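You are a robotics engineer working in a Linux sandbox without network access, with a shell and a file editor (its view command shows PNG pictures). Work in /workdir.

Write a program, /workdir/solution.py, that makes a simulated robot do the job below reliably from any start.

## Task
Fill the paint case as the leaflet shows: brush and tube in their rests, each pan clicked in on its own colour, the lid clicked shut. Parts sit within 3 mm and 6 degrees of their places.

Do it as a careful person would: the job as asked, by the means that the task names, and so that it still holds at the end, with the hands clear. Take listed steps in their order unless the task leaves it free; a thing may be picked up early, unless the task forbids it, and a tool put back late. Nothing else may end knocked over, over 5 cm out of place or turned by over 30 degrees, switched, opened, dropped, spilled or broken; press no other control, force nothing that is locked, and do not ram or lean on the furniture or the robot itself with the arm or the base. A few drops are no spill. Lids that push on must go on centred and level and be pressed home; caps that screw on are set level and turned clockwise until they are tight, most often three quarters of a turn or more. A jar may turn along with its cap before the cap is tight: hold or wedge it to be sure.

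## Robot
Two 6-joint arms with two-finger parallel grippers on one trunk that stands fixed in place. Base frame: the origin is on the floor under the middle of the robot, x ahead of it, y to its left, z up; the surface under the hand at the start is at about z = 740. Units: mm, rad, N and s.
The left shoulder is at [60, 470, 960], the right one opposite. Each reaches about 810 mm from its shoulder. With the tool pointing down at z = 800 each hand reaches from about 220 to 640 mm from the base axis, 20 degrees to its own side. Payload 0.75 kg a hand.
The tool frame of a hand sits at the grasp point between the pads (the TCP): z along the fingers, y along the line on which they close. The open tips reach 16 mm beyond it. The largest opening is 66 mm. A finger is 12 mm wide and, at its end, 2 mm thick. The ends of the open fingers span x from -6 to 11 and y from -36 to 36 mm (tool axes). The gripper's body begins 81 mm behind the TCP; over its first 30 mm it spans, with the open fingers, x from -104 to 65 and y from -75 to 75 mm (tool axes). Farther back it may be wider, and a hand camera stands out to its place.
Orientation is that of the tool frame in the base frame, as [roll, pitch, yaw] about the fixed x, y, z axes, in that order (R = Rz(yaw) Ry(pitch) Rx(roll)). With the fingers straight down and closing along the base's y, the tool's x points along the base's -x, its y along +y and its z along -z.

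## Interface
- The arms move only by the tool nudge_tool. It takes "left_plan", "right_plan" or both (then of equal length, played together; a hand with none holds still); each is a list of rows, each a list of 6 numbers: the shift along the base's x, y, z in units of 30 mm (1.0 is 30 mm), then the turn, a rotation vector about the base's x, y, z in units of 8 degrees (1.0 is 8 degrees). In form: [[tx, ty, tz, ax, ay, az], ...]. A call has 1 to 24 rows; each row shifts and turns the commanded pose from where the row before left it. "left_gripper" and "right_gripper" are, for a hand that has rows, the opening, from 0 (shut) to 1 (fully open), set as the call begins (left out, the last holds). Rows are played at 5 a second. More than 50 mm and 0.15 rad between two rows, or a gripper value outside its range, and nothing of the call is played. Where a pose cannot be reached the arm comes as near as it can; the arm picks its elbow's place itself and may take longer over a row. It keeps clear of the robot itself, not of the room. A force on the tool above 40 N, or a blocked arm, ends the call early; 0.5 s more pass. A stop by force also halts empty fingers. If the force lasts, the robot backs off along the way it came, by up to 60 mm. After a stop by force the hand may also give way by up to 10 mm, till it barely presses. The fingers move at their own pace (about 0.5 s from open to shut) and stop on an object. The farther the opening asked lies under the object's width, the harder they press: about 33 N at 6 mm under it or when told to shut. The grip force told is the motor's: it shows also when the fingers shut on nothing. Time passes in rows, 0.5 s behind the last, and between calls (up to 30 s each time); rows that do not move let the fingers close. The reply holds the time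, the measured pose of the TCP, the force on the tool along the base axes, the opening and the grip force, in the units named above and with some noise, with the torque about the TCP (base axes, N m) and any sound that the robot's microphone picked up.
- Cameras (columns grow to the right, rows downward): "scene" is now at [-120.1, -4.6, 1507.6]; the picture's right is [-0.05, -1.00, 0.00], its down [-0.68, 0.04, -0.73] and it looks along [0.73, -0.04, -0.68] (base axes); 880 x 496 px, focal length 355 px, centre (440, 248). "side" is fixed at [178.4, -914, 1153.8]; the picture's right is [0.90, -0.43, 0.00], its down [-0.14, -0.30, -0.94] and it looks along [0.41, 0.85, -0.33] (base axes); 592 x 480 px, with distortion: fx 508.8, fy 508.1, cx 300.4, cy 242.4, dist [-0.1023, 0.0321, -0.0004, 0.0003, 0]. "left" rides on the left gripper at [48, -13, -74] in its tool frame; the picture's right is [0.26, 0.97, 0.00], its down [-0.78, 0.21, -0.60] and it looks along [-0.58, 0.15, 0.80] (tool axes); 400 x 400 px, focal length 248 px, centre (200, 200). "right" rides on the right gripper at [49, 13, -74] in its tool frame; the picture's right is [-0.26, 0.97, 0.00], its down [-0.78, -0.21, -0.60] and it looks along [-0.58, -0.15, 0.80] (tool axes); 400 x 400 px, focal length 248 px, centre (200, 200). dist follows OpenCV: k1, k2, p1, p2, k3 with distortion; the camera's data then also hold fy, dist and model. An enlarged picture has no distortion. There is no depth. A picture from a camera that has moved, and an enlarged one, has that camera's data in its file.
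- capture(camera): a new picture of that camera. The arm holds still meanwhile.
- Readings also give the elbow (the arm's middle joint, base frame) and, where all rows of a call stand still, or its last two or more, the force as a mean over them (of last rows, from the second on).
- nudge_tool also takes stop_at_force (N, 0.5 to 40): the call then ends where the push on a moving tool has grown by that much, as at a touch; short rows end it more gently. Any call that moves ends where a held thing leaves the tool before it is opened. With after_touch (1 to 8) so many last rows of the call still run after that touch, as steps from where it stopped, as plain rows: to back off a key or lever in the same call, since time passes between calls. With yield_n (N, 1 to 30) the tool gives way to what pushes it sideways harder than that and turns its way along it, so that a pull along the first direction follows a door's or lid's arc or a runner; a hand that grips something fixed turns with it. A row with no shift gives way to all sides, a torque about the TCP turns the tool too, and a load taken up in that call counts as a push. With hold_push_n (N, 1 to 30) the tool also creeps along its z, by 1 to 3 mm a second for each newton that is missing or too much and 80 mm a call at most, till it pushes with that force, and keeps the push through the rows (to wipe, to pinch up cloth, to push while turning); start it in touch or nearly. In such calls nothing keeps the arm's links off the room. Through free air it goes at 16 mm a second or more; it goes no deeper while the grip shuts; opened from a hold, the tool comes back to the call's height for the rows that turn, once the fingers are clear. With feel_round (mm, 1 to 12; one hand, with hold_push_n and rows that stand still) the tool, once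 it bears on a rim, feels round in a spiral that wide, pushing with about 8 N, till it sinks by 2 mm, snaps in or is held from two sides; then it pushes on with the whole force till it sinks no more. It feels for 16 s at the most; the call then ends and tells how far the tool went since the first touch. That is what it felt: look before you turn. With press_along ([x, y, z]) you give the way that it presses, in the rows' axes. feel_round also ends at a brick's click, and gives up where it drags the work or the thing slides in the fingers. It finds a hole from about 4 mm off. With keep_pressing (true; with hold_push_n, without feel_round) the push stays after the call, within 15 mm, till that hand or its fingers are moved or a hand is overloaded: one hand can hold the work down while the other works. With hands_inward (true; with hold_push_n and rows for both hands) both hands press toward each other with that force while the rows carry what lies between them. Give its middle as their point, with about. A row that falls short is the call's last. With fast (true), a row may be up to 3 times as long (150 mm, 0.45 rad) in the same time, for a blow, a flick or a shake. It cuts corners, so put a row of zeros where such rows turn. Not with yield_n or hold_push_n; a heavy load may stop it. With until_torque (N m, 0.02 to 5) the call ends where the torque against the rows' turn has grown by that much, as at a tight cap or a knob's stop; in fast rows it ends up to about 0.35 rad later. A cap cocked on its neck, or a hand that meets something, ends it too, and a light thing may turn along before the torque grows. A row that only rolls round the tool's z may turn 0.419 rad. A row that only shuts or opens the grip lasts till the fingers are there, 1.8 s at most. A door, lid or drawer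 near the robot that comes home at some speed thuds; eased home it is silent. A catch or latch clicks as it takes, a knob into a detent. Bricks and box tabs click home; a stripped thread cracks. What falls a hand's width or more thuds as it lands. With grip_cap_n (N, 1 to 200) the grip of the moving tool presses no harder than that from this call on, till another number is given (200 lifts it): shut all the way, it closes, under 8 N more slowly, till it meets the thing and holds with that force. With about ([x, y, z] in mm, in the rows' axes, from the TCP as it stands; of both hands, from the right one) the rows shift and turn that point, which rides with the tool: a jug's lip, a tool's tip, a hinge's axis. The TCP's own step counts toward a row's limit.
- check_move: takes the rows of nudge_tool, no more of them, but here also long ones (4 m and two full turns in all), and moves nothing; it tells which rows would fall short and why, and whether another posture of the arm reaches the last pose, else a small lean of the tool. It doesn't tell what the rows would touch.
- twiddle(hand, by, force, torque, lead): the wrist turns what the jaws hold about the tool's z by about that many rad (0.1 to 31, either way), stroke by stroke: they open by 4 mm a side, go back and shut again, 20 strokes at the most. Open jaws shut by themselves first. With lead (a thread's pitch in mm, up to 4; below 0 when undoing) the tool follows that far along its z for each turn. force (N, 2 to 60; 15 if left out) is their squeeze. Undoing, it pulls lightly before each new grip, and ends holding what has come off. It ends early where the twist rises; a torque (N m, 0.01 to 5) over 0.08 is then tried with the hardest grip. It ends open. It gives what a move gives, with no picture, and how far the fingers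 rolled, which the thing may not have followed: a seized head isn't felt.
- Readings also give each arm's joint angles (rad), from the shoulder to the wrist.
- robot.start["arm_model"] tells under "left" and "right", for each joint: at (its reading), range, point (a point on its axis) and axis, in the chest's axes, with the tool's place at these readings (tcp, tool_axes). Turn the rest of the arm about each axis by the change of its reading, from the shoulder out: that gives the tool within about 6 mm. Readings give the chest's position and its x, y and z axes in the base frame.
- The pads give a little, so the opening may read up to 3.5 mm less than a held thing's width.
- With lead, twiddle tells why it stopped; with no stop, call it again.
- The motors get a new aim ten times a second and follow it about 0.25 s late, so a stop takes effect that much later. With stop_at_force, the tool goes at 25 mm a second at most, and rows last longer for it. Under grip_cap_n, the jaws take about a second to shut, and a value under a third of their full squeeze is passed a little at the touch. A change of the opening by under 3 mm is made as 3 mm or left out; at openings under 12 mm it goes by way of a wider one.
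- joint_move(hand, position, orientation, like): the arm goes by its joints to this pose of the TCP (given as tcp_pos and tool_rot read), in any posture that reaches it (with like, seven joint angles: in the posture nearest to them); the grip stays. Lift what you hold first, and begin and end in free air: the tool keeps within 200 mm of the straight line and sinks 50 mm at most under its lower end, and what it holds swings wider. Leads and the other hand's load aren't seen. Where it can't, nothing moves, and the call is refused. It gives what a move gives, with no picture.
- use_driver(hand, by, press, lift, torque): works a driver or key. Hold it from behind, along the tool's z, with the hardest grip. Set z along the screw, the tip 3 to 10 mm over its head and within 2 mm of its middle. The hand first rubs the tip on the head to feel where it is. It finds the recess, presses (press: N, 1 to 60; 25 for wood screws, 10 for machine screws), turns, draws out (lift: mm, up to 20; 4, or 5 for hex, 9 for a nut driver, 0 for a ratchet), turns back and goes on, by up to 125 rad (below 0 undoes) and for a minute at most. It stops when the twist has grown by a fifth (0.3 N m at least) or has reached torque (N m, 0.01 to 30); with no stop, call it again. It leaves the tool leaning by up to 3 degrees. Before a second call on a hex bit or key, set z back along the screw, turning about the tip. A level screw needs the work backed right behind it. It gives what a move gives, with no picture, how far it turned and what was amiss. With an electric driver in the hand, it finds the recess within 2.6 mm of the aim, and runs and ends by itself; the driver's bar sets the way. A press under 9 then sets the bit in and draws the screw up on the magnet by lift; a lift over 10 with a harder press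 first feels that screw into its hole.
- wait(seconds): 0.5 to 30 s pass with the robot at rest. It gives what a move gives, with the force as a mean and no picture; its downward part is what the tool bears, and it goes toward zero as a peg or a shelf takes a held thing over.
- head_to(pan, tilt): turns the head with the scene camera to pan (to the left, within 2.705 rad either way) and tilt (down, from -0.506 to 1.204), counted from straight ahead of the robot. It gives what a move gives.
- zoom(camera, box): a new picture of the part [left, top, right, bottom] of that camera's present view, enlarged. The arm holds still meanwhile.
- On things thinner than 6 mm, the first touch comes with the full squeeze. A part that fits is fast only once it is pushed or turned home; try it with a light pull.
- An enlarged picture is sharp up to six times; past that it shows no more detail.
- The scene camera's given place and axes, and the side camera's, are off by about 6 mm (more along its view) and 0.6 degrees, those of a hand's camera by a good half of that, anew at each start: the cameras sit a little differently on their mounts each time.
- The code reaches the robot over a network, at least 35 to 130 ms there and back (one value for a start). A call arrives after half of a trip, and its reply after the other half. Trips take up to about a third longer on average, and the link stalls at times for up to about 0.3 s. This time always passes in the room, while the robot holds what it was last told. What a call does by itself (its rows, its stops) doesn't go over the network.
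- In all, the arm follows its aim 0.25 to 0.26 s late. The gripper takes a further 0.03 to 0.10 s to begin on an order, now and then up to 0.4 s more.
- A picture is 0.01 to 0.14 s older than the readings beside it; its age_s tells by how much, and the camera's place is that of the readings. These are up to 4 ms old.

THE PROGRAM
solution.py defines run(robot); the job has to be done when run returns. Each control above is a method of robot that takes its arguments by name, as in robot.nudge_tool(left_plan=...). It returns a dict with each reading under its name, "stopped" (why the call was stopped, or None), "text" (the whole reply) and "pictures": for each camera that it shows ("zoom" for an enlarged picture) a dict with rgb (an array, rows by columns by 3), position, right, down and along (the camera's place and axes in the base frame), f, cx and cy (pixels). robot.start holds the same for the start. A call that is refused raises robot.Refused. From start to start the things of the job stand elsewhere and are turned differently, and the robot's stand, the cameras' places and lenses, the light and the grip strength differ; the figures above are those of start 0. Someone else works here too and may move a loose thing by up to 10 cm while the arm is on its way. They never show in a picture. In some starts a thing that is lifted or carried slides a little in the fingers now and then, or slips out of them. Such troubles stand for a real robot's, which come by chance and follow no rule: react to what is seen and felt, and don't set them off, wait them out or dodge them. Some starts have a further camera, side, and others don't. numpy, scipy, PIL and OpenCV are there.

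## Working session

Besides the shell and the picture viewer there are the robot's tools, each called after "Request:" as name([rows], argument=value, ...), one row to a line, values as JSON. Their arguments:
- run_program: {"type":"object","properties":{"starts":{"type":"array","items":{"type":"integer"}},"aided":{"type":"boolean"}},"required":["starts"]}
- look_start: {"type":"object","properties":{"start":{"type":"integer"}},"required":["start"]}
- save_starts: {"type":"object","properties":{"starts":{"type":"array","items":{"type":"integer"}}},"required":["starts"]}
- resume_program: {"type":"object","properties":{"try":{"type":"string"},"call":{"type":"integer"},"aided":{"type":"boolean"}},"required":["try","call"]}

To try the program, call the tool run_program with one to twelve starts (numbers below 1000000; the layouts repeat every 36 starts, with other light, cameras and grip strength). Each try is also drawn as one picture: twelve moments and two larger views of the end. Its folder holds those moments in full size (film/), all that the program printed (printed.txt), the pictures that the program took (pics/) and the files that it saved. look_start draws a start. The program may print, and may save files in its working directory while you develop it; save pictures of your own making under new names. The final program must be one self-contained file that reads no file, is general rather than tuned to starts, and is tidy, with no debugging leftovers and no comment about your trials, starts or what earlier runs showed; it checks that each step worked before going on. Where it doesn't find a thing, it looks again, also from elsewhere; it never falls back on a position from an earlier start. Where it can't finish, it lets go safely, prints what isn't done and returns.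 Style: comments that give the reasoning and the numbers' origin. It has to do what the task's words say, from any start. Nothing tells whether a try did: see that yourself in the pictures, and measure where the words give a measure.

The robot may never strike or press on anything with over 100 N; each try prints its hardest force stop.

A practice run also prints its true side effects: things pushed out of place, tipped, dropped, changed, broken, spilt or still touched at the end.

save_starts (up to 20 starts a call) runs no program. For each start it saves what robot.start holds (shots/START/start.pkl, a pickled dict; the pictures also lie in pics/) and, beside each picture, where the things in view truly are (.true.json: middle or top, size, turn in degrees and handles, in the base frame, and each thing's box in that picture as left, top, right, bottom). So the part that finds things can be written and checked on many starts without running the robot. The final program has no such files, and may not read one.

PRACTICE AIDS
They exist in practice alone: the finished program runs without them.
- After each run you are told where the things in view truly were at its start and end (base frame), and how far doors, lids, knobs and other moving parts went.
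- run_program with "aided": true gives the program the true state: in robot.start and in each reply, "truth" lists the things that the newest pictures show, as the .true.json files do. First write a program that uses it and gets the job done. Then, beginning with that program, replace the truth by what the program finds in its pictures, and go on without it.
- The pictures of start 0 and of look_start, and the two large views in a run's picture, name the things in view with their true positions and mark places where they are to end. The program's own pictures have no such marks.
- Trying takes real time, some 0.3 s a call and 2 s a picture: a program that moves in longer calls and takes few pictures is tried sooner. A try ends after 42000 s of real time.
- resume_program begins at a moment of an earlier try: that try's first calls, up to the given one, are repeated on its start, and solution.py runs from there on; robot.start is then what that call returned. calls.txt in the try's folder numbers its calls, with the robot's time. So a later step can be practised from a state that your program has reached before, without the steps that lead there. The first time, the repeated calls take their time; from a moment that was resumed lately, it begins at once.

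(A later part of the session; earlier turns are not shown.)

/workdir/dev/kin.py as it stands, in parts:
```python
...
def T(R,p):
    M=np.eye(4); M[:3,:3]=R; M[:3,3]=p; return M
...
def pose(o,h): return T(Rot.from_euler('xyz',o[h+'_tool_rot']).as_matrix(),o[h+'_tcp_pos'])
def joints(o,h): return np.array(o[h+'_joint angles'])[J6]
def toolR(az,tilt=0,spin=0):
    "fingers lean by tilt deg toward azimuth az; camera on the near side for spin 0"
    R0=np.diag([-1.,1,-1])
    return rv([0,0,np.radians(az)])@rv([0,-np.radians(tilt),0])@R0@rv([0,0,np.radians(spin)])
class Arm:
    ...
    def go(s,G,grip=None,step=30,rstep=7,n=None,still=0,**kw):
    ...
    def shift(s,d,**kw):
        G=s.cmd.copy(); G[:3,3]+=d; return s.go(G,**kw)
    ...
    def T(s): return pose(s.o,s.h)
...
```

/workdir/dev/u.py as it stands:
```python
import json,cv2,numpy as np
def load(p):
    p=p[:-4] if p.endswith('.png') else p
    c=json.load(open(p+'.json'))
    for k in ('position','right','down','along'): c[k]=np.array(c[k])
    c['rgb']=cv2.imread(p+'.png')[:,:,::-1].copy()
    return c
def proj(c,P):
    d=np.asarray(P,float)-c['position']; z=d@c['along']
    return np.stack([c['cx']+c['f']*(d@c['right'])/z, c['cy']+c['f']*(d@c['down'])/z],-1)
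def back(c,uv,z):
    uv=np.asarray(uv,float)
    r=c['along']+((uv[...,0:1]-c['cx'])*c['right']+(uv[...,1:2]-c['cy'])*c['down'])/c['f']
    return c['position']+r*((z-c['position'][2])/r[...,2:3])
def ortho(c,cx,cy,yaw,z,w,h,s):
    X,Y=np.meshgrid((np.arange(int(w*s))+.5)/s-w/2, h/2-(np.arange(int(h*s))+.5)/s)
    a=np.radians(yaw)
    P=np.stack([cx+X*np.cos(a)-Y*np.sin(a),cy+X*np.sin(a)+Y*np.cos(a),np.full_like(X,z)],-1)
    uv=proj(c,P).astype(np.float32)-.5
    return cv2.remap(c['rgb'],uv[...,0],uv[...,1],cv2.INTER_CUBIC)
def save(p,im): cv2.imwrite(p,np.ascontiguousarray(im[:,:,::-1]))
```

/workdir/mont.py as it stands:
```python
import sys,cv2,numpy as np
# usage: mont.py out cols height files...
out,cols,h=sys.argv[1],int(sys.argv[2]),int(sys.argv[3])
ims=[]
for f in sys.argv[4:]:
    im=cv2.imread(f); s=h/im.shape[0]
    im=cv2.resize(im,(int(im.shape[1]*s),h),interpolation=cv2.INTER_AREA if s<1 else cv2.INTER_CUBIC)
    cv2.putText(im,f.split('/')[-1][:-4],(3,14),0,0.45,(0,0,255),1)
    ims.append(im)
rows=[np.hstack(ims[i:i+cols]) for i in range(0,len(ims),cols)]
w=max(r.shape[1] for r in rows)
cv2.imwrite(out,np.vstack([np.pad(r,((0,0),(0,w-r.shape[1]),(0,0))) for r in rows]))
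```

```bash
cd /workdir; head -42 runs/005_start0/printed.txt | cut -c1-125
```

```text
fk [[ 0.     0.001 -0.002 -0.235]
 [ 0.001 -0.     0.002 -0.508]
 [ 0.002  0.002  0.    -0.079]
 [ 0.     0.     0.     0.   ]]
arr cmd [330. -20. 820.] err [-2.4  6.5 -1. ] lag [  6.8  10.7 -19.6 -21.3  -8.9  18.3] F [-1.9  4.1  1.4] w 66.1 0.1 t 5.7
fk [[-0.002 -0.001  0.002  0.487]
 [-0.002  0.002 -0.003 -0.267]
 [-0.003 -0.001  0.001  0.761]
 [ 0.     0.     0.     0.   ]] [1.063 0.654 1.454 0.009 0.7   0.014]
wait cmd [330. -20. 820.] err [-2.   5.6 -1.2] lag [  6.6   9.2 -18.6 -21.1  -4.4  18. ] F [-3.1  3.8  1.4] w 66.1 0.0 t 7.3
wait cmd [330. -20. 820.] err [-2.   5.1 -1. ] lag [  5.9   9.2 -18.2 -20.3  -2.7  15.8] F [-1.2  3.8  1.1] w 66.1 0.1 t 10.8
rad3 cmd [331.5 -22.6 820. ] err [-2.1  5.2 -0.7] lag [  5.8  12.  -23.4 -19.9   3.7  15.3] F [-3.1  5.4  0.5] w 66.1 0.1 t 1
rad3 cmd [333.  -25.2 820. ] err [-1.5  4.7 -0.6] lag [  6.4  10.6 -20.6 -20.5   3.2  17.3] F [-2.5  5.1  0.9] w 66.1 0.0 t 1
rad3 cmd [334.5 -27.8 820. ] err [-1.9  4.9 -1.6] lag [  5.8   9.2 -21.3 -19.5   3.3  14.8] F [-2.5  5.9  1. ] w 66.1 0.1 t 1
rad3 cmd [336.  -30.4 820. ] err [-2.1  5.4 -1.5] lag [  5.9  11.1 -24.6 -19.4   4.7  14.7] F [-3.1  5.5  0.7] w 66.1 0.0 t 1
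rad-3 cmd [334.5 -27.8 820. ] err [-0.7  2.9 -1.8] lag [  5.9   1.7  -7.8 -19.6  -2.7  15. ] F [ 1.5 -1.4  0.5] w 66.1 0.0 t 
rad-3 cmd [333.  -25.2 820. ] err [-1.3  3.8 -6.9] lag [  5.5  -8.1  -6.5 -18.3  -3.2  13.6] F [ 2.5 -3.8 -0.7] w 66.1 0.2 t 
rad-3 cmd [331.5 -22.6 820. ] err [ -2.1   5.3 -11.8] lag [  6.  -16.4  -7.3 -20.6  -4.1  15.9] F [ 3.2 -6.  -2.3] w 66.1 0.0
rad-3 cmd [330. -20. 820.] err [ -2.    5.  -13.6] lag [  6.  -21.6  -4.1 -20.9  -4.1  16.2] F [ 3.1 -6.4 -2. ] w 66.1 0.1 t 
rad-3 cmd [328.5 -17.4 820. ] err [ -2.2   5.2 -13.5] lag [  5.9 -20.8  -5.5 -21.   -3.5  16.3] F [ 3.3 -6.4 -1.6] w 66.1 0.1
rad-3 cmd [327.  -14.8 820. ] err [ -2.3   5.4 -13.1] lag [  5.9 -19.5  -6.6 -21.3  -3.6  16.6] F [ 3.9 -5.9 -2. ] w 66.1 0.0
rad-3 cmd [325.5 -12.2 820. ] err [ -2.    5.  -12.8] lag [  6.1 -20.5  -3.7 -21.5  -5.5  17.1] F [ 2.6 -6.4 -2.4] w 66.1 0.1
rad-3 cmd [324.   -9.6 820. ] err [ -1.9   4.9 -13.2] lag [  6.2 -21.8  -3.2 -21.8  -4.8  17.6] F [ 3.2 -5.  -2.6] w 66.1 0.2
rad3 cmd [325.5 -12.2 820. ] err [ -3.4   8.  -12.5] lag [  6.6 -10.6 -21.6 -21.9   2.4  17.9] F [ 0.3  0.  -0.6] w 66.1 0.0 
rad3 cmd [327.  -14.8 820. ] err [-2.9  6.4 -7.4] lag [  5.7  -1.  -22.2 -20.9   4.5  16.3] F [-1.8  3.1 -1.2] w 66.1 0.1 t 2
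rad3 cmd [328.5 -17.4 820. ] err [-2.9  6.3 -3.7] lag [  5.6   7.7 -25.5 -20.4   4.   15.7] F [-2.6  3.7 -0.4] w 66.1 0.0 t 2
rad3 cmd [330. -20. 820.] err [-2.5  5.6 -1.1] lag [  5.1  12.8 -26.4 -18.2   5.8  13.5] F [-2.7  5.   0.7] w 66.1 0.1 t 23.1
tan3 cmd [332.6 -18.5 820. ] err [-3.9  3.8 -1.4] lag [  1.8   9.1 -20.4 -20.1   2.4  15.6] F [-2.1  3.7  0.5] w 66.1 0.1 t 2
tan3 cmd [335.2 -17.  820. ] err [-3.2  4.2 -1.4] lag [  3.5   9.1 -20.4 -20.9   2.3  17.8] F [-2.1  3.1  1.1] w 66.1 0.1 t 2
tan3 cmd [337.8 -15.5 820. ] err [-3.   4.  -1.3] lag [  3.7   8.4 -18.7 -20.9   1.2  18. ] F [-2.3  4.7  1.3] w 66.1 0.0 t 2
tan3 cmd [340.4 -14.  820. ] err [-3.3  3.8 -1.4] lag [  3.    8.2 -18.6 -20.4   1.2  17.1] F [-2.3  3.9  0.9] w 66.1 0.1 t 2
tan-3 cmd [337.8 -15.5 820. ] err [-0.8  5.2 -1.4] lag [  8.6   8.1 -18.5 -22.4   1.2  21.9] F [-2.1  4.1  1.3] w 66.1 0.0 t 
tan-3 cmd [335.2 -17.  820. ] err [-1.   4.9 -1.4] lag [  8.3   7.7 -17.7 -23.9   1.   22.7] F [-1.9  4.1  1.2] w 66.1 0.0 t 
tan-3 cmd [332.6 -18.5 820. ] err [-1.3  4.8 -1.4] lag [  7.9   7.9 -18.2 -24.8   1.3  24.9] F [-1.7  3.9  0.4] w 66.1 0.0 t 
tan-3 cmd [330. -20. 820.] err [-1.2  4.6 -1.1] lag [  7.8   7.9 -16.9 -24.8   0.2  24.8] F [-1.6  4.2  0.9] w 66.1 0.1 t 29.
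tan-3 cmd [327.4 -21.5 820. ] err [-2.1  4.3 -1.2] lag [  5.6   8.3 -18.1 -22.7   1.1  19.2] F [-1.2  2.4  0.8] w 66.1 0.1 t 
tan-3 cmd [324.8 -23.  820. ] err [-1.3  4.6 -1.2] lag [  7.3   8.  -17.5 -23.6   1.   21.5] F [-1.3  1.9  0.8] w 66.1 0.1 t 
tan-3 cmd [322.2 -24.5 820. ] err [-1.4  4.6 -1.4] lag [  7.    7.9 -18.  -23.6   1.8  21.2] F [-1.5  3.5  1.3] w 66.1 0.1 t 
tan-3 cmd [319.6 -26.  820. ] err [-1.   4.6 -1.2] lag [  7.7   7.7 -17.  -24.    1.   22.2] F [-0.3  2.6  0. ] w 66.1 0.1 t 
tan3 cmd [322.2 -24.5 820. ] err [-3.9  2.9 -1.3] lag [  0.9   7.  -16.1 -20.4   0.6  13. ] F [-0.6  3.1  1.5] w 66.1 0.0 t 3
tan3 cmd [324.8 -23.  820. ] err [-3.1  3.4 -1.4] lag [  2.7   7.  -16.4 -20.7   0.9  16.9] F [-1.3  2.7  1. ] w 66.1 0.1 t 3
tan3 cmd [327.4 -21.5 820. ] err [-2.3  3.6 -1.5] lag [  4.1   6.2 -15.3 -20.3   0.4  16. ] F [-1.4  2.1  0.8] w 66.1 0.0 t 3
```

```bash
cd /workdir; cat > solution.py <<'E'
import sys; sys.path.insert(0,'/workdir/dev')
from kin import *
from u import proj
import pickle
def run(robot):
    L=Arm(robot,'left'); R=Arm(robot,'right'); log=[]
    def cap(A):
        o=robot.capture(camera=A.h); log.append((A.h,{k:v for k,v in A.o.items() if k!='pictures'},o['pictures'][A.h])); return o
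    L.go(T(toolR(0),[250,450,1020]))
    sc=robot.start['pictures']['side']
    def sidez(A):
        u,v=proj(sc,A.T[:3,3]+[0,0,15]); robot.zoom(camera='side',box=[int(u-49),int(v-40),int(u+49),int(v+40)])
    R.go(T(toolR(-25),[400,-480,960]),grip=0.45); sidez(R)
    R.go(T(toolR(65),[400,-480,960]),grip=0.45); sidez(R)
    R.go(T(toolR(60),[300,-130,900]),grip=1)
    for g in (1,.75,.5,.25,0):
        R.go(R.cmd,grip=g,still=3); cap(R)
        if g in (.5,): robot.zoom(camera='right',box=[130,90,290,250])
    for az,tl,sp,p in ((40,0,0,(500,-115,850)),(40,20,0,(520,-100,820)),(40,20,0,(520,-100,790)),(40,20,90,(520,-100,820)),(40,20,170,(520,-100,820)),(40,20,170,(520,-100,790)),(40,35,0,(540,-80,820))):
        R.go(T(toolR(az,tl,sp),p),grip=1,still=2); cap(R)
    pickle.dump(log,open('log.pkl','wb'))
E
python3 -c "
import pickle
for s in range(0,36,4):
    d=pickle.load(open(f'shots/{s}/start.pkl','rb')); print([(c,p['f'],p['cx']) for c,p in d['pictures'].items()], d['pictures']['scene']['position'])"
```

```text
[('scene', 355.2, 440.0), ('right', 247.8, 200.0), ('left', 247.8, 200.0), ('side', 508.8, 300.4)] [-120.1   -4.6 1507.6]
[('scene', 321.0, 440.0), ('right', 247.8, 200.0), ('left', 247.8, 200.0), ('side', 553.6, 300.4)] [-135.2   12.8 1487.9]
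[('scene', 374.0, 440.0), ('right', 247.8, 200.0), ('left', 247.8, 200.0), ('side', 549.9, 300.4)] [-1.204e+02  5.000e-01  1.507e+03]
[('scene', 315.5, 440.0), ('right', 247.8, 200.0), ('left', 247.8, 200.0), ('side', 587.4, 300.4)] [-117.4    1.7 1512.8]
[('scene', 403.9, 440.0), ('right', 247.8, 200.0), ('left', 247.8, 200.0), ('side', 470.8, 300.4)] [-119.4  -13.  1510.6]
[('scene', 318.5, 440.0), ('right', 247.8, 200.0), ('left', 247.8, 200.0), ('side', 587.4, 300.4)] [-129.4  -19.8 1496.7]
[('scene', 342.4, 440.0), ('right', 247.8, 200.0), ('left', 247.8, 200.0), ('side', 551.1, 300.4)] [-138.9  -19.8 1485.9]
[('scene', 352.0, 440.0), ('right', 247.8, 200.0), ('left', 247.8, 200.0), ('side', 520.0, 300.4)] [-116.8  -10.1 1515.4]
[('scene', 337.1, 440.0), ('right', 247.8, 200.0), ('left', 247.8, 200.0), ('side', 587.4, 300.4)] [-125.     8.5 1500.1]
```

Request:
run_program(starts=[0], aided=true)

```text
start 0: the program ran to its end; ended at 41 s after 32 calls; force stops 0; side effects: none; picture: runs/006_start0/film.png
truly, at the start (base frame, mm): paint case middle [540.0, -77.0, 747.0], turned -50.0 degrees; short brush middle [699.0, 314.0, 754.0], turned -89.0 degrees; paint tube middle [649.0, 213.0, 751.0], turned -12.0 degrees; teal paint pan middle [498.0, 340.0, 751.0], turned 91.0 degrees; red paint pan middle [500.0, 265.0, 751.0], turned 91.0 degrees; black paint pan middle [501.0, 190.0, 751.0], turned 91.0 degrees; yellow paint pan middle [563.0, 341.0, 751.0], turned 91.0 degrees; purple paint pan middle [557.0, 246.0, 751.0], turned -151.0 degrees; white paint pan middle [576.0, 180.0, 751.0], turned -102.0 degrees; green paint pan middle [628.0, 342.0, 751.0], turned 91.0 degrees; pink paint pan middle [630.0, 267.0, 751.0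], turned 91.0 degrees; blue paint pan middle [481.0, -283.0, 751.0], turned 89.0 degrees; brown paint pan middle [547.0, -313.0, 751.0], turned -108.0 degrees; orange paint pan middle [601.0, -293.0, 751.0], turned 56.0 degrees; grey paint pan middle [672.0, -303.0, 751.0], turned 175.0 degrees; case lid middle [578.0, -422.0, 762.0], turned -1.0 degrees
truly, at the end (base frame, mm): paint case middle [540.0, -77.0, 747.0], turned -50.0 degrees; short brush middle [699.0, 314.0, 754.0], turned -89.0 degrees; paint tube middle [649.0, 213.0, 751.0], turned -12.0 degrees; teal paint pan middle [498.0, 340.0, 751.0], turned 91.0 degrees; red paint pan middle [500.0, 265.0, 751.0], turned 91.0 degrees; black paint pan middle [501.0, 190.0, 751.0], turned 91.0 degrees; yellow paint pan middle [563.0, 341.0, 751.0], turned 91.0 degrees; purple paint pan middle [557.0, 246.0, 751.0], turned -151.0 degrees; white paint pan middle [576.0, 180.0, 751.0], turned -102.0 degrees; green paint pan middle [628.0, 342.0, 751.0], turned 91.0 degrees; pink paint pan middle [630.0, 267.0, 751.0], turned 91.0 degrees; blue paint pan middle [481.0, -283.0, 751.0], turned 89.0 degrees; brown paint pan middle [547.0, -313.0, 751.0], turned -108.0 degrees; orange paint pan middle [601.0, -293.0, 751.0], turned 56.0 degrees; grey paint pan middle [672.0, -303.0, 751.0], turned 175.0 degrees; case lid middle [578.0, -422.0, 762.0], turned -1.0 degrees
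```

```bash
cd /workdir/runs/006_start0/pics; ls *.png | tr '\n' ' '; Z=$(ls *zoom.png); python3 /workdir/mont.py /workdir/pics/a.png 3 480 $Z; python3 /workdir/mont.py /workdir/pics/b.png 4 400 $(ls *right.png | tail -8)
```

```text
000_left.png 000_right.png 000_scene.png 000_side.png 004_zoom.png 006_zoom.png 010_right.png 012_right.png 014_right.png 015_zoom.png 018_right.png 020_right.png 022_right.png 025_right.png 027_right.png 029_right.png 032_right.png 034_right.png 038_right.png 
```

View /workdir/pics/a.png

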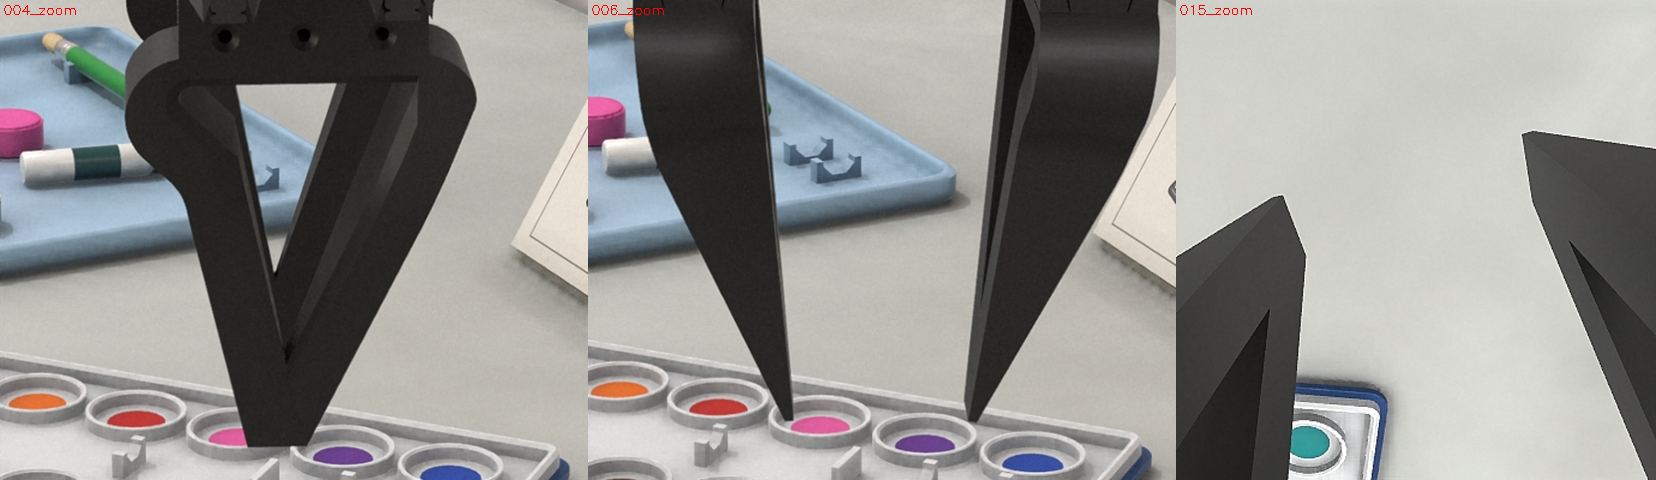

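View /workdir/pics/b.png

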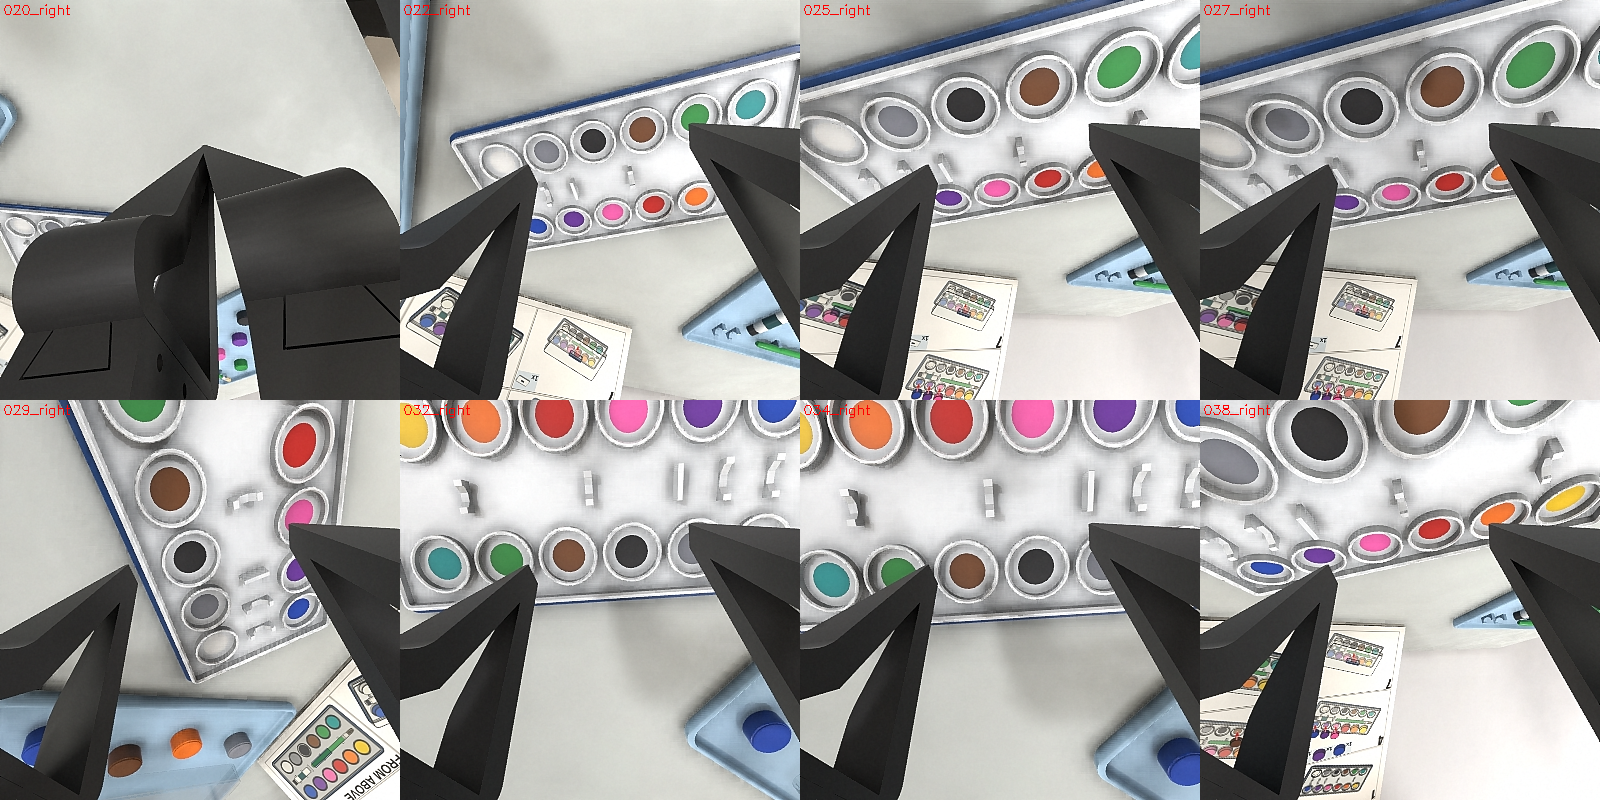

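```bash
cd /workdir; cat > dev/pnp.py <<'E'
import sys; sys.path.insert(0,'/workdir/dev')
from u import *; from kin import *
from scipy.optimize import least_squares
from scipy import ndimage as ni
WELL=np.array([[(i-2.5)*38,y] for y in (36,-36) for i in range(6)])
def camT(c): return T(Rot.from_matrix(np.c_[c['right'],c['down'],c['along']]).as_matrix(),c['position'])
def pj(c,M,P):
    X=P@M[:3,:3].T+M[:3,3]; return X[:,:2]/X[:,2:]*c['f']+[c['cx'],c['cy']]
def dT(x): return T(rv(x[3:6]),x[:3])
def dots(c):
    g=c['rgb'].min(2).astype(np.float32); out=[]
    from skimage_free import blobs
def blobs(c):
    g=c['rgb'].min(2); out=[]
    for th in (60,90,120,150,170):
        cs,_=cv2.findContours((g<th).astype(np.uint8),cv2.RETR_LIST,cv2.CHAIN_APPROX_NONE)
        for k in cs:
            if len(k)<25: continue
            e=cv2.fitEllipse(k); a=np.pi*e[1][0]*e[1][1]/4
            if abs(cv2.contourArea(k)/a-1)<.03 and g[int(e[0][1])%g.shape[0],int(e[0][0])%g.shape[1]]<th and all(np.hypot(*(np.array(e[0])+.5-o))>5 for o in out): out.append(np.array(e[0])+.5)
    return np.array(out)
def edges(c,M,P,N,rng,img):
    uv=pj(c,M,P); 
    Tn=np.cross(N,[0,0,1.]); t=pj(c,M,P+.01*Tn)-uv; t/=np.linalg.norm(t,axis=1)[:,None]; n=np.c_[t[:,1],-t[:,0]]
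    n*=np.sign(((pj(c,M,P+.01*N)-uv)*n).sum(1))[:,None]
    s=np.arange(-rng,rng+.01,.25); q=(uv[:,None]+s[None,:,None]*n[:,None]-.5).astype(np.float32)
    pr=cv2.remap(img,q[...,0],q[...,1],cv2.INTER_CUBIC,borderValue=np.nan)
    d=ni.gaussian_filter1d(pr,3,axis=1,order=1,mode='nearest'); ok=np.isfinite(d).all(1); d=np.nan_to_num(d)
    i=d[:,1:-1].argmax(1)+1; r=np.arange(len(i)); a,b,cc=d[r,i-1],d[r,i],d[r,i+1]
    off=s[i]+.25*.5*(a-cc)/np.minimum(a-2*b+cc,-1e-6)
    ok&=(b>3)&(abs(off)<rng-.5)
    return uv+off[:,None]*n,n,ok
def fitcase(c,Wc,rad=10):
    M0=np.linalg.inv(camT(c))@Wc; B=blobs(c); P=np.c_[WELL,np.zeros(12)][:11]
    best=(0,)
    for dz in np.arange(-24,25,4):
      for dx in np.arange(-24,25,3):
        for dy in np.arange(-24,25,3):
            M=M0@T(np.eye(3),[dx,dy,dz]); D=np.linalg.norm(pj(c,M,P)[:,None]-B,axis=2).min(1); sc=np.exp(-D**2/100).sum()
            if sc>best[0]: best=(sc,M)
    M=best[1]
    for th in (14,12,8):
        D=np.linalg.norm(pj(c,M,P)[:,None]-B,axis=2); ok=D.min(1)<th; j=D.argmin(1)
        x=least_squares(lambda x:np.r_[(pj(c,M@dT(x),P[ok])-B[j[ok]]).ravel(),x[3:]*10],np.zeros(6)).x; M=M@dT(x)
    a=np.arange(24)*np.pi/12; N=np.tile(np.c_[np.cos(a),np.sin(a),0*a],(ok.sum(),1)); C=np.repeat(P[ok],24,0)
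    img=c['rgb'].min(2).astype(np.float32)
    for rng in (4,3,2):
        e,n,k=edges(c,M,C+rad*N,N,rng,img)
        r=least_squares(lambda x:((pj(c,M@dT(x),(C+x[6]*N)[k])-e[k])*n[k]).sum(1),np.r_[np.zeros(6),rad],loss='cauchy',f_scale=.3); M=M@dT(r.x); rad=r.x[6]
    return M,ok.sum(),np.median(abs(r.fun)),rad
if __name__=='__main__':
    import pickle
    log=pickle.load(open('runs/006_start0/log.pkl','rb'))
    Wc=T(rv([0,0,np.radians(-50)]),[540,-77,746])
    for h,o,c in log[5:]:
        M,n,res,rad=fitcase(c,Wc)
        Ct=Wc@np.linalg.inv(M); Cr=camT(c); Tr=pose(o,h); Tt=Ct@np.linalg.inv(Cr)@Tr
        print(n,round(res,2),round(rad,2),'cam err',(Ct[:3,3]-Cr[:3,3]).round(1),'rot',np.degrees(vr(Ct[:3,:3]@Cr[:3,:3].T)).round(2),'tcp',Tr[:3,3],'tcp err',(Tt[:3,3]-Tr[:3,3]).round(1),joints(o,h))
    print((np.linalg.inv(Tr)@Cr).round(3))
E
python3 dev/pnp.py
```

```text
8 0.09 9.86 cam err [ 1.1 -2.   2.8] rot [-0.84 -0.67  0.82] tcp [ 496.7 -119.   849.7] tcp err [ 1.7 -2.5  3. ] [ 0.672  0.869  0.901  0.014  1.381 -0.033]Traceback (most recent call last):
  File "/workdir/dev/pnp.py", line 56, in <module>
    M,n,res,rad=fitcase(c,Wc)
                ~~~~~~~^^^^^^
  File "/workdir/dev/pnp.py", line 34, in fitcase
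    M0=np.linalg.inv(camT(c))@Wc; B=blobs(c); P=np.c_[WELL,np.zeros(12)][:11]
                                    ~~~~~^^^
  File "/workdir/dev/pnp.py", line 20, in blobs
    if abs(cv2.contourArea(k)/a-1)<.03 and g[int(e[0][1])%g.shape[0],int(e[0][0])%g.shape[1]]<th and all(np.hypot(*(np.array(e[0])+.5-o))>5 for o in out): out.append(np.array(e[0])+.5)
           ~~~~~~~~~~~~~~~~~~^~
ZeroDivisionError: float division by zero
```

```bash
cd /workdir; sed -i 's/a=np.pi\*e\[1\]\[0\]\*e\[1\]\[1\]\/4/a=np.pi*e[1][0]*e[1][1]\/4+1e-6/' dev/pnp.py; python3 dev/pnp.py
cat > dev/t1.py <<'E'
from pnp import *
import pickle
np.set_printoptions(suppress=True,linewidth=200)
# fingertip corners over openings and starts
def tips(c):
    g=cv2.GaussianBlur(c['rgb'].max(2),(0,0),.5)
    m=(g<110).astype(np.uint8); n,l,st,_=cv2.connectedComponentsWithStats(m)
    return m
ims=[]
for s in range(0,12):
    d=pickle.load(open(f'/workdir/shots/{s}/start.pkl','rb'))
    for h in('left','right'):
        c=d['pictures'][h]; Tr=pose(d,h)
        im=cv2.resize(c['rgb'][100:220,80:330],None,fx=1.5,fy=1.5)
        for y in(-33,33):
            for x in(-5,5):
                u,v=(proj(c,Tr[:3,:3]@[x,y,16]+Tr[:3,3])-[80,100])*1.5; cv2.circle(im,(int(u),int(v)),2,(255,0,0) if x>0 else (0,255,0),-1)
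        ims.append(im)
save('/workdir/pics/a.png',np.vstack([np.hstack(ims[i:i+4]) for i in range(0,16,4)]))
E
cd dev; python3 t1.py
```

```text
8 0.09 9.86 cam err [ 1.1 -2.   2.8] rot [-0.84 -0.67  0.82] tcp [ 496.7 -119.   849.7] tcp err [ 1.7 -2.5  3. ] [ 0.672  0.869  0.901  0.014  1.381 -0.033]
6 0.08 9.91 cam err [ 0.6 -2.5  2.5] rot [-0.91 -0.63  1.18] tcp [ 514.  -103.8  803.8] tcp err [ 0.5 -2.1  2.6] [ 0.67   0.785  1.258  0.037  0.785 -0.059]
6 0.1 9.91 cam err [ 0.6 -2.4  2.6] rot [-0.9  -0.63  1.17] tcp [ 517.5 -101.1  793.5] tcp err [ 0.4 -1.9  2.7] [ 0.67   0.801  1.274  0.038  0.719 -0.063]
5 0.09 9.9 cam err [-6.5 -1.1  0.8] rot [-0.59 -0.72  1.19] tcp [ 513.2 -108.1  800.6] tcp err [-4.9 -1.1  1.7] [ 0.675  0.78   1.279 -0.007  0.768  1.555]
5 0.09 9.89 cam err [-6.4  5.8  2.9] rot [-0.83 -1.05  1.09] tcp [ 514.2 -105.6  809.2] tcp err [-4.6  4.1  2.8] [ 0.679  0.778  1.246 -0.014  0.813  2.957]
5 0.1 9.91 cam err [-6.4  6.   3. ] rot [-0.82 -0.99  1.16] tcp [ 517.7 -102.5  793.4] tcp err [-4.6  4.4  2.8] [ 0.679  0.808  1.255 -0.016  0.749  2.958]
7 0.08 9.9 cam err [-0.3 -2.3  2.2] rot [-0.92 -0.64  1.28] tcp [531.1 -85.5 800.7] tcp err [-0.9 -1.3  2.3] [ 0.675  0.763  1.4    0.066  0.403 -0.077]
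[[ -0.256  -0.776  -0.576  48.467]
 [  0.967  -0.206  -0.152  13.021]
 [ -0.     -0.596   0.803 -73.688]
 [  0.      0.      0.      1.   ]]
```

View /workdir/pics/a.png

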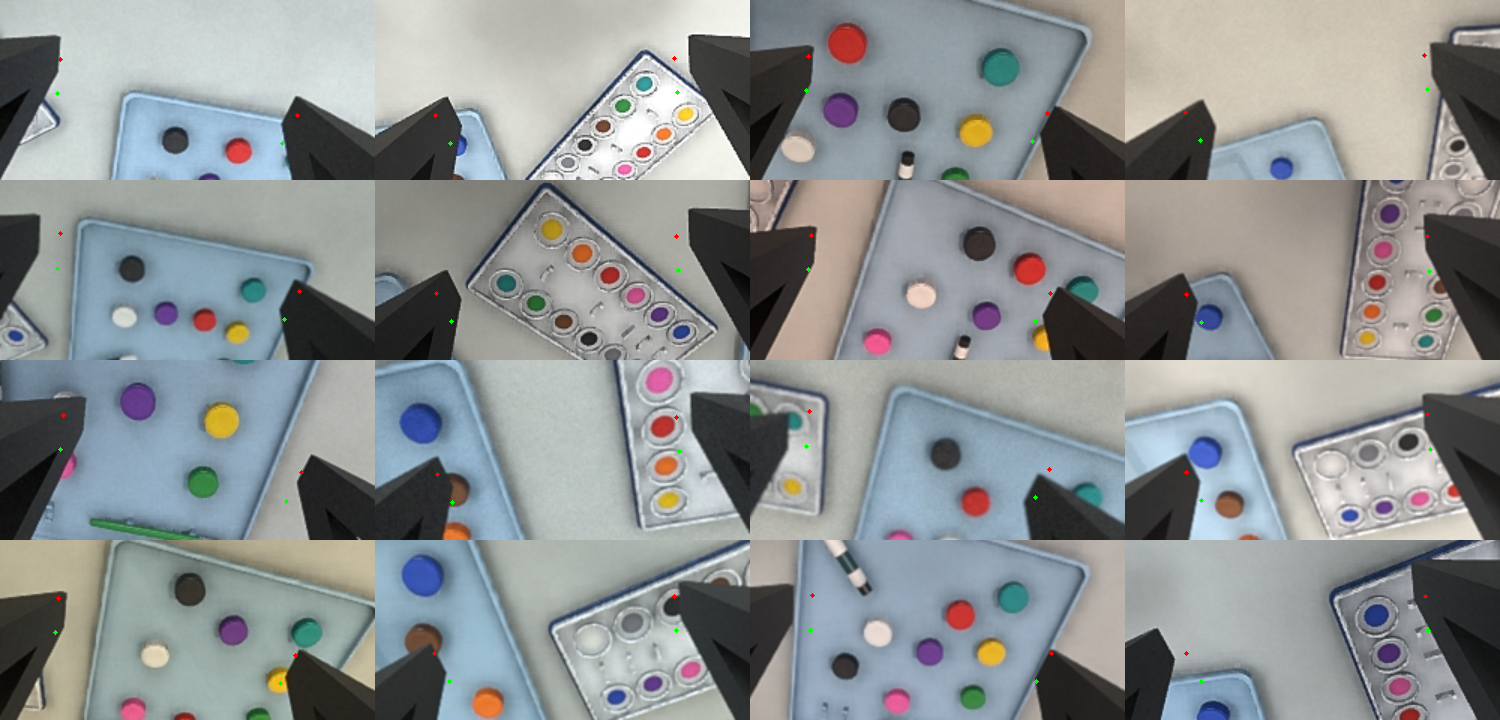

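```bash
cd /workdir/dev; cat > t2.py <<'E'
from pnp import *
import pickle
from scipy.sparse import lil_matrix
obs=[]
for s in range(36):
    d=pickle.load(open(f'/workdir/shots/{s}/start.pkl','rb'))
    for h in('left','right'):
        c=d['pictures'][h]; obs.append(dict(id=(s,h),c=c,M=np.linalg.inv(camT(c))@pose(d,h),w=d[h+'_width']))
for h,o,c in pickle.load(open('/workdir/runs/006_start0/log.pkl','rb'))[:4]:
    obs.append(dict(id=(0,h),c=c,M=np.linalg.inv(camT(c))@pose(o,h),w=o[h+'_width']))
for h in('left','right'):
    Ms=np.array([np.linalg.inv(o['M']) for o in obs if o['id'][1]==h]); print(h,Ms.mean(0).round(4)[:3],Ms.std(0).max())
ids=sorted(set(o['id'] for o in obs))
# A_out, A_in, B_in, ridge slope(dx,dy per z), edge slope
g=np.array([9,1.5,16, 9,0,16, -1,0,16, .24,.55, -.5,.08])
def segs(g,w,sg):
    Ao,Ai,B=g[0:3],g[3:6],g[6:9]
    Rr=Ao+25*np.array([g[9],g[10],-1]); E=B+25*np.array([g[11],g[12],-1])
    t=np.linspace(.08,1,10)[:,None]; t2=np.linspace(.15,.85,6)[:,None]
    P=np.r_[Ao+t*(Rr-Ao),Ai+t2*(B-Ai),B+t*(E-B)]; D=np.r_[[Ao-Rr]*10,[B-Ai]*6,[E-B]*10]
    return (P+[0,w/2,0])*[1,sg,1],D*[1,sg,1]*sg
def model(o,g,x):
    a=[segs(g,o['w'],sg) for sg in(1,-1)]; P=np.r_[a[0][0],a[1][0]]; D=np.r_[a[0][1],a[1][1]]
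    M=dT(x)@o['M']; uv=pj(o['c'],M,P); t=pj(o['c'],M,P+.001*D)-uv; t/=np.linalg.norm(t,axis=1)[:,None]
    return uv,np.c_[-t[:,1],t[:,0]]
def samp(img,q): q=(q-.5).astype(np.float32); return cv2.remap(img,q[...,0],q[...,1],cv2.INTER_LINEAR,borderMode=cv2.BORDER_REPLICATE)
X={i:np.zeros(6) for i in ids}
for o in obs: o['img']=o['c']['rgb'].max(2).astype(np.float32)
for o in obs[:72]:
    uv,n=model(o,g,np.zeros(6)); G=np.stack(np.meshgrid(np.arange(-30,31),np.arange(-30,31)),-1).reshape(-1,1,2)
    im=np.clip(o['img'],70,130); sc=(samp(im,uv+G+4*n)-samp(im,uv+G-4*n)).sum(1); k=sc.argmax(); X[o['id']][:2]=G[k,0]*.41
for rng in(8,6,4,3,2):
    for o in obs:
        uv,n=model(o,g,X[o['id']]); s=np.arange(-rng,rng+.01,.25); pr=samp(o['img'],uv[:,None]+s[None,:,None]*n[:,None])
        d=ni.gaussian_filter1d(pr,3,axis=1,order=1,mode='nearest'); i=d[:,1:-1].argmax(1)+1; r=np.arange(len(i)); a,b,cc=d[r,i-1],d[r,i],d[r,i+1]
        off=s[i]+.125*(a-cc)/np.minimum(a-2*b+cc,-1e-6); o['ok']=(b>3)&(abs(off)<rng-.3); o['e']=uv+np.clip(off,-rng,rng)[:,None]*n; o['n']=n
    def f(p):
        r=[((model(o,p[:13],p[13+6*ids.index(o['id']):][:6])[0]-o['e'])*o['n']).sum(1)*o['ok'] for o in obs]
        return np.r_[np.concatenate(r),(p[13:].reshape(-1,6)*[.05,.05,.05,25,25,25]).ravel(),p[2]-p[5],p[8]-p[5],p[0]-p[3],(p[4]-p[7])*3,(p[4])*.2]
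    p=np.r_[g,np.concatenate([X[i] for i in ids])]
    S=lil_matrix((len(f(p)),len(p))); S[:,:13]=1
    for k,o in enumerate(obs): j=13+6*ids.index(o['id']); S[52*k:52*k+52,j:j+6]=1
    for j in range(len(p)-13): S[52*len(obs)+j,13+j]=1
    r=least_squares(f,p,jac_sparsity=S,loss='soft_l1',f_scale=.3,x_scale='jac',max_nfev=25); p=r.x; g=p[:13]
    for k,i in enumerate(ids): X[i]=p[13+6*k:][:6]
    print(g.round(3),np.median(abs(r.fun[:52*len(obs)])),np.mean([o['ok'].mean() for o in obs]))
A=np.array([X[i] for i in ids]); print(A.mean(0),A.std(0),abs(A).max(0)); print(X[(0,'right')],X[(0,'left')])
E
time python3 t2.py
```

```text
left [[  0.2561  -0.7757  -0.5768  48.4655]
 [  0.9667   0.2054   0.1529 -12.9249]
 [ -0.0002  -0.5967   0.8024 -73.8722]] 0.667812787339797
right [[ -0.2561  -0.7757  -0.5769  48.4978]
 [  0.9667  -0.2055  -0.1528  12.8641]
 [ -0.0001  -0.5967   0.8024 -73.582 ]] 0.3515458181664862
[ 9.156  2.275 16.455 18.781 -0.065 17.408 -0.622 -0.152 17.056  0.204  0.413 -0.354  0.107] 0.1361467005802678 0.944078947368421
[ 9.148  2.101 16.75   9.119  0.039 17.333 -0.568 -0.182 16.795  0.209  0.423 -0.355  0.099] 0.08884794358275638 0.8770242914979756
[ 8.978  1.602 17.111  8.947  0.067 17.121 -0.698 -0.152 16.674  0.212  0.402 -0.351  0.096] 0.08307267902374159 0.9719129554655869
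[ 8.674  1.889 16.982  8.642  0.053 16.973 -0.939 -0.137 16.597  0.213  0.402 -0.354  0.097] 0.08129099222170619 0.9734311740890688
[ 8.438  2.008 16.943  8.416  0.051 16.937 -1.161 -0.123 16.596  0.212  0.403 -0.354  0.097] 0.07984238988999601 0.9703947368421051
[-0.03978746  0.14628774  0.09278569  0.0000439   0.00060717 -0.00013242] [2.15072802 2.10476077 3.69956378 0.00392695 0.00420273 0.00495936] [5.07832515 5.88989206 9.3034074  0.01226033 0.01237787 0.0199583 ]
[ 4.37793545 -1.65945796  1.52903745 -0.00491443  0.00147346 -0.00406562] [-0.89352605 -2.71801952  2.44358054 -0.00083284 -0.00252323  0.00233874]
real	0m24.626s
user	0m24.459s
sys	0m0.400s
```

```bash
cd /workdir; cat > solution.py <<'E'
import sys; sys.path.insert(0,'/workdir/dev')
from pnp import *
import pickle
TIP=np.array([3.6,0,16.75])
def run(robot):
    L=Arm(robot,'left'); R=Arm(robot,'right'); log=[]
    def cap(A,box=None):
        o=robot.zoom(camera=A.h,box=box) if box else robot.capture(camera=A.h); c=o['pictures']['zoom' if box else A.h]
        log.append((A.h,{k:v for k,v in A.o.items() if k!='pictures'},c)); return c
    L.go(T(toolR(0),[250,450,1020]))
    Wc=T(rv([0,0,np.radians(-50)]),[540,-77,745])
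    X=np.array([4.378,-1.659,1.529,-.0049,.0015,-.0041])
    def true_tip(A,c):
        M,n,res,rad=fitcase(c,Wc); Mt=dT(X)@np.linalg.inv(camT(c))@A.T
        return np.linalg.inv(M)@Mt@T(np.eye(3),TIP)
    def zoomat(A,c,P,h):
        M=fitcase(c,Wc)[0]; u,v=pj(c,M,np.array([P],float))[0]; u=np.clip(u,h,400-h); v=np.clip(v,h,400-h)
        cap(A,[int(u-h),int(v-h),int(u+h),int(v+h)])
    R.go(T(toolR(40,35,0),[580,-100,830]),still=3); c=cap(R); zoomat(R,c,(72,0,5),70); zoomat(R,c,(19,-45,0),70)
    R.go(T(toolR(40,20,90),[560,-130,830]),still=3); c=cap(R); zoomat(R,c,(72,0,5),70); zoomat(R,c,(-4,0,5),50)
    Rg=toolR(40,25,0)
    goal=Wc@T(Wc[:3,:3].T@Rg,[45,0,40])
    R.go(goal@T(np.eye(3),-TIP),still=2); 
    for z in (40,25,15,15):
        c=cap(R); t=true_tip(R,c); print('tip',t[:3,3].round(1))
        R.shift(Wc[:3,:3]@(np.array([45,0,z])-t[:3,3]),still=2,grip=.3 if z==15 else 1) if z>15 else None
        if z==15: break
    c=cap(R); t=true_tip(R,c); print('tip',t[:3,3].round(1))
    R.shift(Wc[:3,:3]@(np.array([45,0,5])-t[:3,3]),still=2,grip=.25,step=5); R.rep('down'); cap(R)
    R.shift([0,0,0],still=4,grip=0); R.rep('grip'); cap(R)
    R.shift([0,0,30],still=2,step=5); R.rep('up'); cap(R); print(R.o['truth'][0])
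    robot.zoom(camera='side',box=[200,230,360,330])
    R.shift([-100,0,0],still=2,step=10); R.rep('pull'); o=robot.capture(camera='scene'); print(o['truth'])
    R.shift([0,0,-30],still=2,step=5); R.rep('down')
    R.shift([0,0,0],still=4,grip=.25); R.shift([0,0,80])
    pickle.dump(log,open('log.pkl','wb'))
E
sed -i "s/print(o\['truth'\])/print([t for t in o['truth'] if 'case' in t['name']])/; s/; print(R.o\['truth'\]\[0\])//" solution.py
```

```text
(no output)
```

Request:
run_program(starts=[0], aided=true)

```text
start 0: the program ran to its end; ended at 32 s after 28 calls; force stops 0; side effects: none; picture: runs/007_start0/film.png
truly, at the start (base frame, mm): paint case middle [540.0, -77.0, 747.0], turned -50.0 degrees; short brush middle [699.0, 314.0, 754.0], turned -89.0 degrees; paint tube middle [649.0, 213.0, 751.0], turned -12.0 degrees; teal paint pan middle [498.0, 340.0, 751.0], turned 91.0 degrees; red paint pan middle [500.0, 265.0, 751.0], turned 91.0 degrees; black paint pan middle [501.0, 190.0, 751.0], turned 91.0 degrees; yellow paint pan middle [563.0, 341.0, 751.0], turned 91.0 degrees; purple paint pan middle [557.0, 246.0, 751.0], turned -151.0 degrees; white paint pan middle [576.0, 180.0, 751.0], turned -102.0 degrees; green paint pan middle [628.0, 342.0, 751.0], turned 91.0 degrees; pink paint pan middle [630.0, 267.0, 751.0], turned 91.0 degrees; blue paint pan middle [481.0, -283.0, 751.0], turned 89.0 degrees; brown paint pan middle [547.0, -313.0, 751.0], turned -108.0 degrees; orange paint pan middle [601.0, -293.0, 751.0], turned 56.0 degrees; grey paint pan middle [672.0, -303.0, 751.0], turned 175.0 degrees; case lid middle [578.0, -422.0, 762.0], turned -1.0 degrees
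truly, at the end (base frame, mm): paint case middle [445.0, -79.0, 747.0], turned -48.0 degrees; short brush middle [699.0, 314.0, 754.0], turned -89.0 degrees; paint tube middle [649.0, 213.0, 751.0], turned -12.0 degrees; teal paint pan middle [498.0, 340.0, 751.0], turned 91.0 degrees; red paint pan middle [500.0, 265.0, 751.0], turned 91.0 degrees; black paint pan middle [501.0, 190.0, 751.0], turned 91.0 degrees; yellow paint pan middle [563.0, 341.0, 751.0], turned 91.0 degrees; purple paint pan middle [557.0, 246.0, 751.0], turned -151.0 degrees; white paint pan middle [576.0, 180.0, 751.0], turned -102.0 degrees; green paint pan middle [628.0, 342.0, 751.0], turned 91.0 degrees; pink paint pan middle [630.0, 267.0, 751.0], turned 91.0 degrees; blue paint pan middle [481.0, -283.0, 751.0], turned 89.0 degrees; brown paint pan middle [547.0, -313.0, 751.0], turned -108.0 degrees; orange paint pan middle [601.0, -293.0, 751.0], turned 56.0 degrees; grey paint pan middle [672.0, -303.0, 751.0], turned 175.0 degrees; case lid middle [578.0, -422.0, 762.0], turned -1.0 degrees
tip [43.6 -3.5 40.3]
tip [43.8 -1.7 37.2]
tip [43.5 -1.3 24.9]
tip [43.6 -1.2 24.8]
down cmd [ 573.5 -112.9  769.3] err [-4.9 -4.  -2.2] lag [  8.6   9.4 -23.4 -38.7  -4.6  39.7] F [-3.7 -2.6  2.2] w 16.4 0.1 t 19.6
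grip cmd [ 573.5 -112.9  769.3] err [-4.6 -3.9 -2.3] lag [  8.2   8.8 -22.9 -36.2  -3.1  33.6] F [-3.9 -2.5  3.3] w 2.4 33.7 t 21.5
up cmd [ 573.5 -112.9  799.3] err [ -9.8  -7.6 -27. ] lag [  7.6 -30.3 -25.5 -30.2   3.9  33.8] F [ 2.5  1.5 -5.2] w 2.4 33.9 t 23.7
pull cmd [ 473.5 -112.9  799.3] err [ -4.6  -7.4 -15.8] lag [ 11.5 -22.6 -10.7 -40.1  -3.   52.1] F [ 4.3  3.5 -4.8] w 2.4 33.3 t 26.8
[{'name': 'paint case', 'centre': [440.0, -82.0, 763.0], 'size': [256.0, 134.0, 15.0], 'yaw': -48.0, 'tilt': 2, 'foot_top_z': [750.0, 775.0]}, {'name': 'case lid', 'centre': [578.0, -422.0, 762.0], 'size': [256.0, 134.0, 37.0], 'yaw': -1.0, 'tilt': 0, 'foot_top_z': [744.0, 781.0]}]
down cmd [ 473.5 -112.9  769.3] err [-0.7 -4.2  1.8] lag [ 11.2  11.1 -13.9 -42.8  -0.5  52.7] F [1.4 0.4 1.2] w 2.4 33.0 t 29.0
```

```bash
cd /workdir/dev; cat > t3.py <<'E'
from pnp import *
import pickle
log=pickle.load(open('/workdir/runs/007_start0/log.pkl','rb'))
Wc=T(rv([0,0,np.radians(-50)]),[540,-77,745])
Ms=[fitcase(log[i][2],Wc)[0] for i in (0,3)]
ims=[]
def line(im,c,M,P,col,S):
    cv2.polylines(im,[((pj(c,M,np.array(P,float))*S-.5)*16).astype(np.int32)],False,col,1,cv2.LINE_AA,4)
a=np.linspace(0,2*np.pi,60)
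for i,M in((1,Ms[0]),(2,Ms[0]),(4,Ms[1]),(5,Ms[1])):
    c=log[i][2]; S=2; im=cv2.resize(c['rgb'],None,fx=S,fy=S,interpolation=cv2.INTER_CUBIC)
    for w in WELL[[9,4]]:
        for r,z,col in((10,0,(255,0,0)),(15.3,0,(0,160,0)),(17.5,4,(0,0,255))):
            line(im,c,M,np.c_[w[0]+r*np.cos(a),w[1]+r*np.sin(a),z+0*a],col,S)
    for x,hw,z in((45,9,9.5),(71,10.5,9.5),(97,10.5,9.5),(-4.5,8.5,7.5)):
        line(im,c,M,[[x,-hw,-.3],[x,-hw,z],[x,hw,z],[x,hw,-.3],[x,-hw,-.3]],(255,0,0),S)
    line(im,c,M,[[-20,-67,-5],[120,-67,-5]],(255,255,0),S);line(im,c,M,[[-20,-64,5],[125,-64,5],[125,60,5]],(255,0,255),S)
    ims.append(im)
save('/workdir/pics/a.png',np.vstack([np.hstack(ims[:2]),np.hstack(ims[2:])]))
pickle.dump((Ms,[log[i][2] for i in(1,2,4,5)]),open('/tmp/geo.pkl','wb'))
E
python3 t3.py
```

```text
(no output)
```

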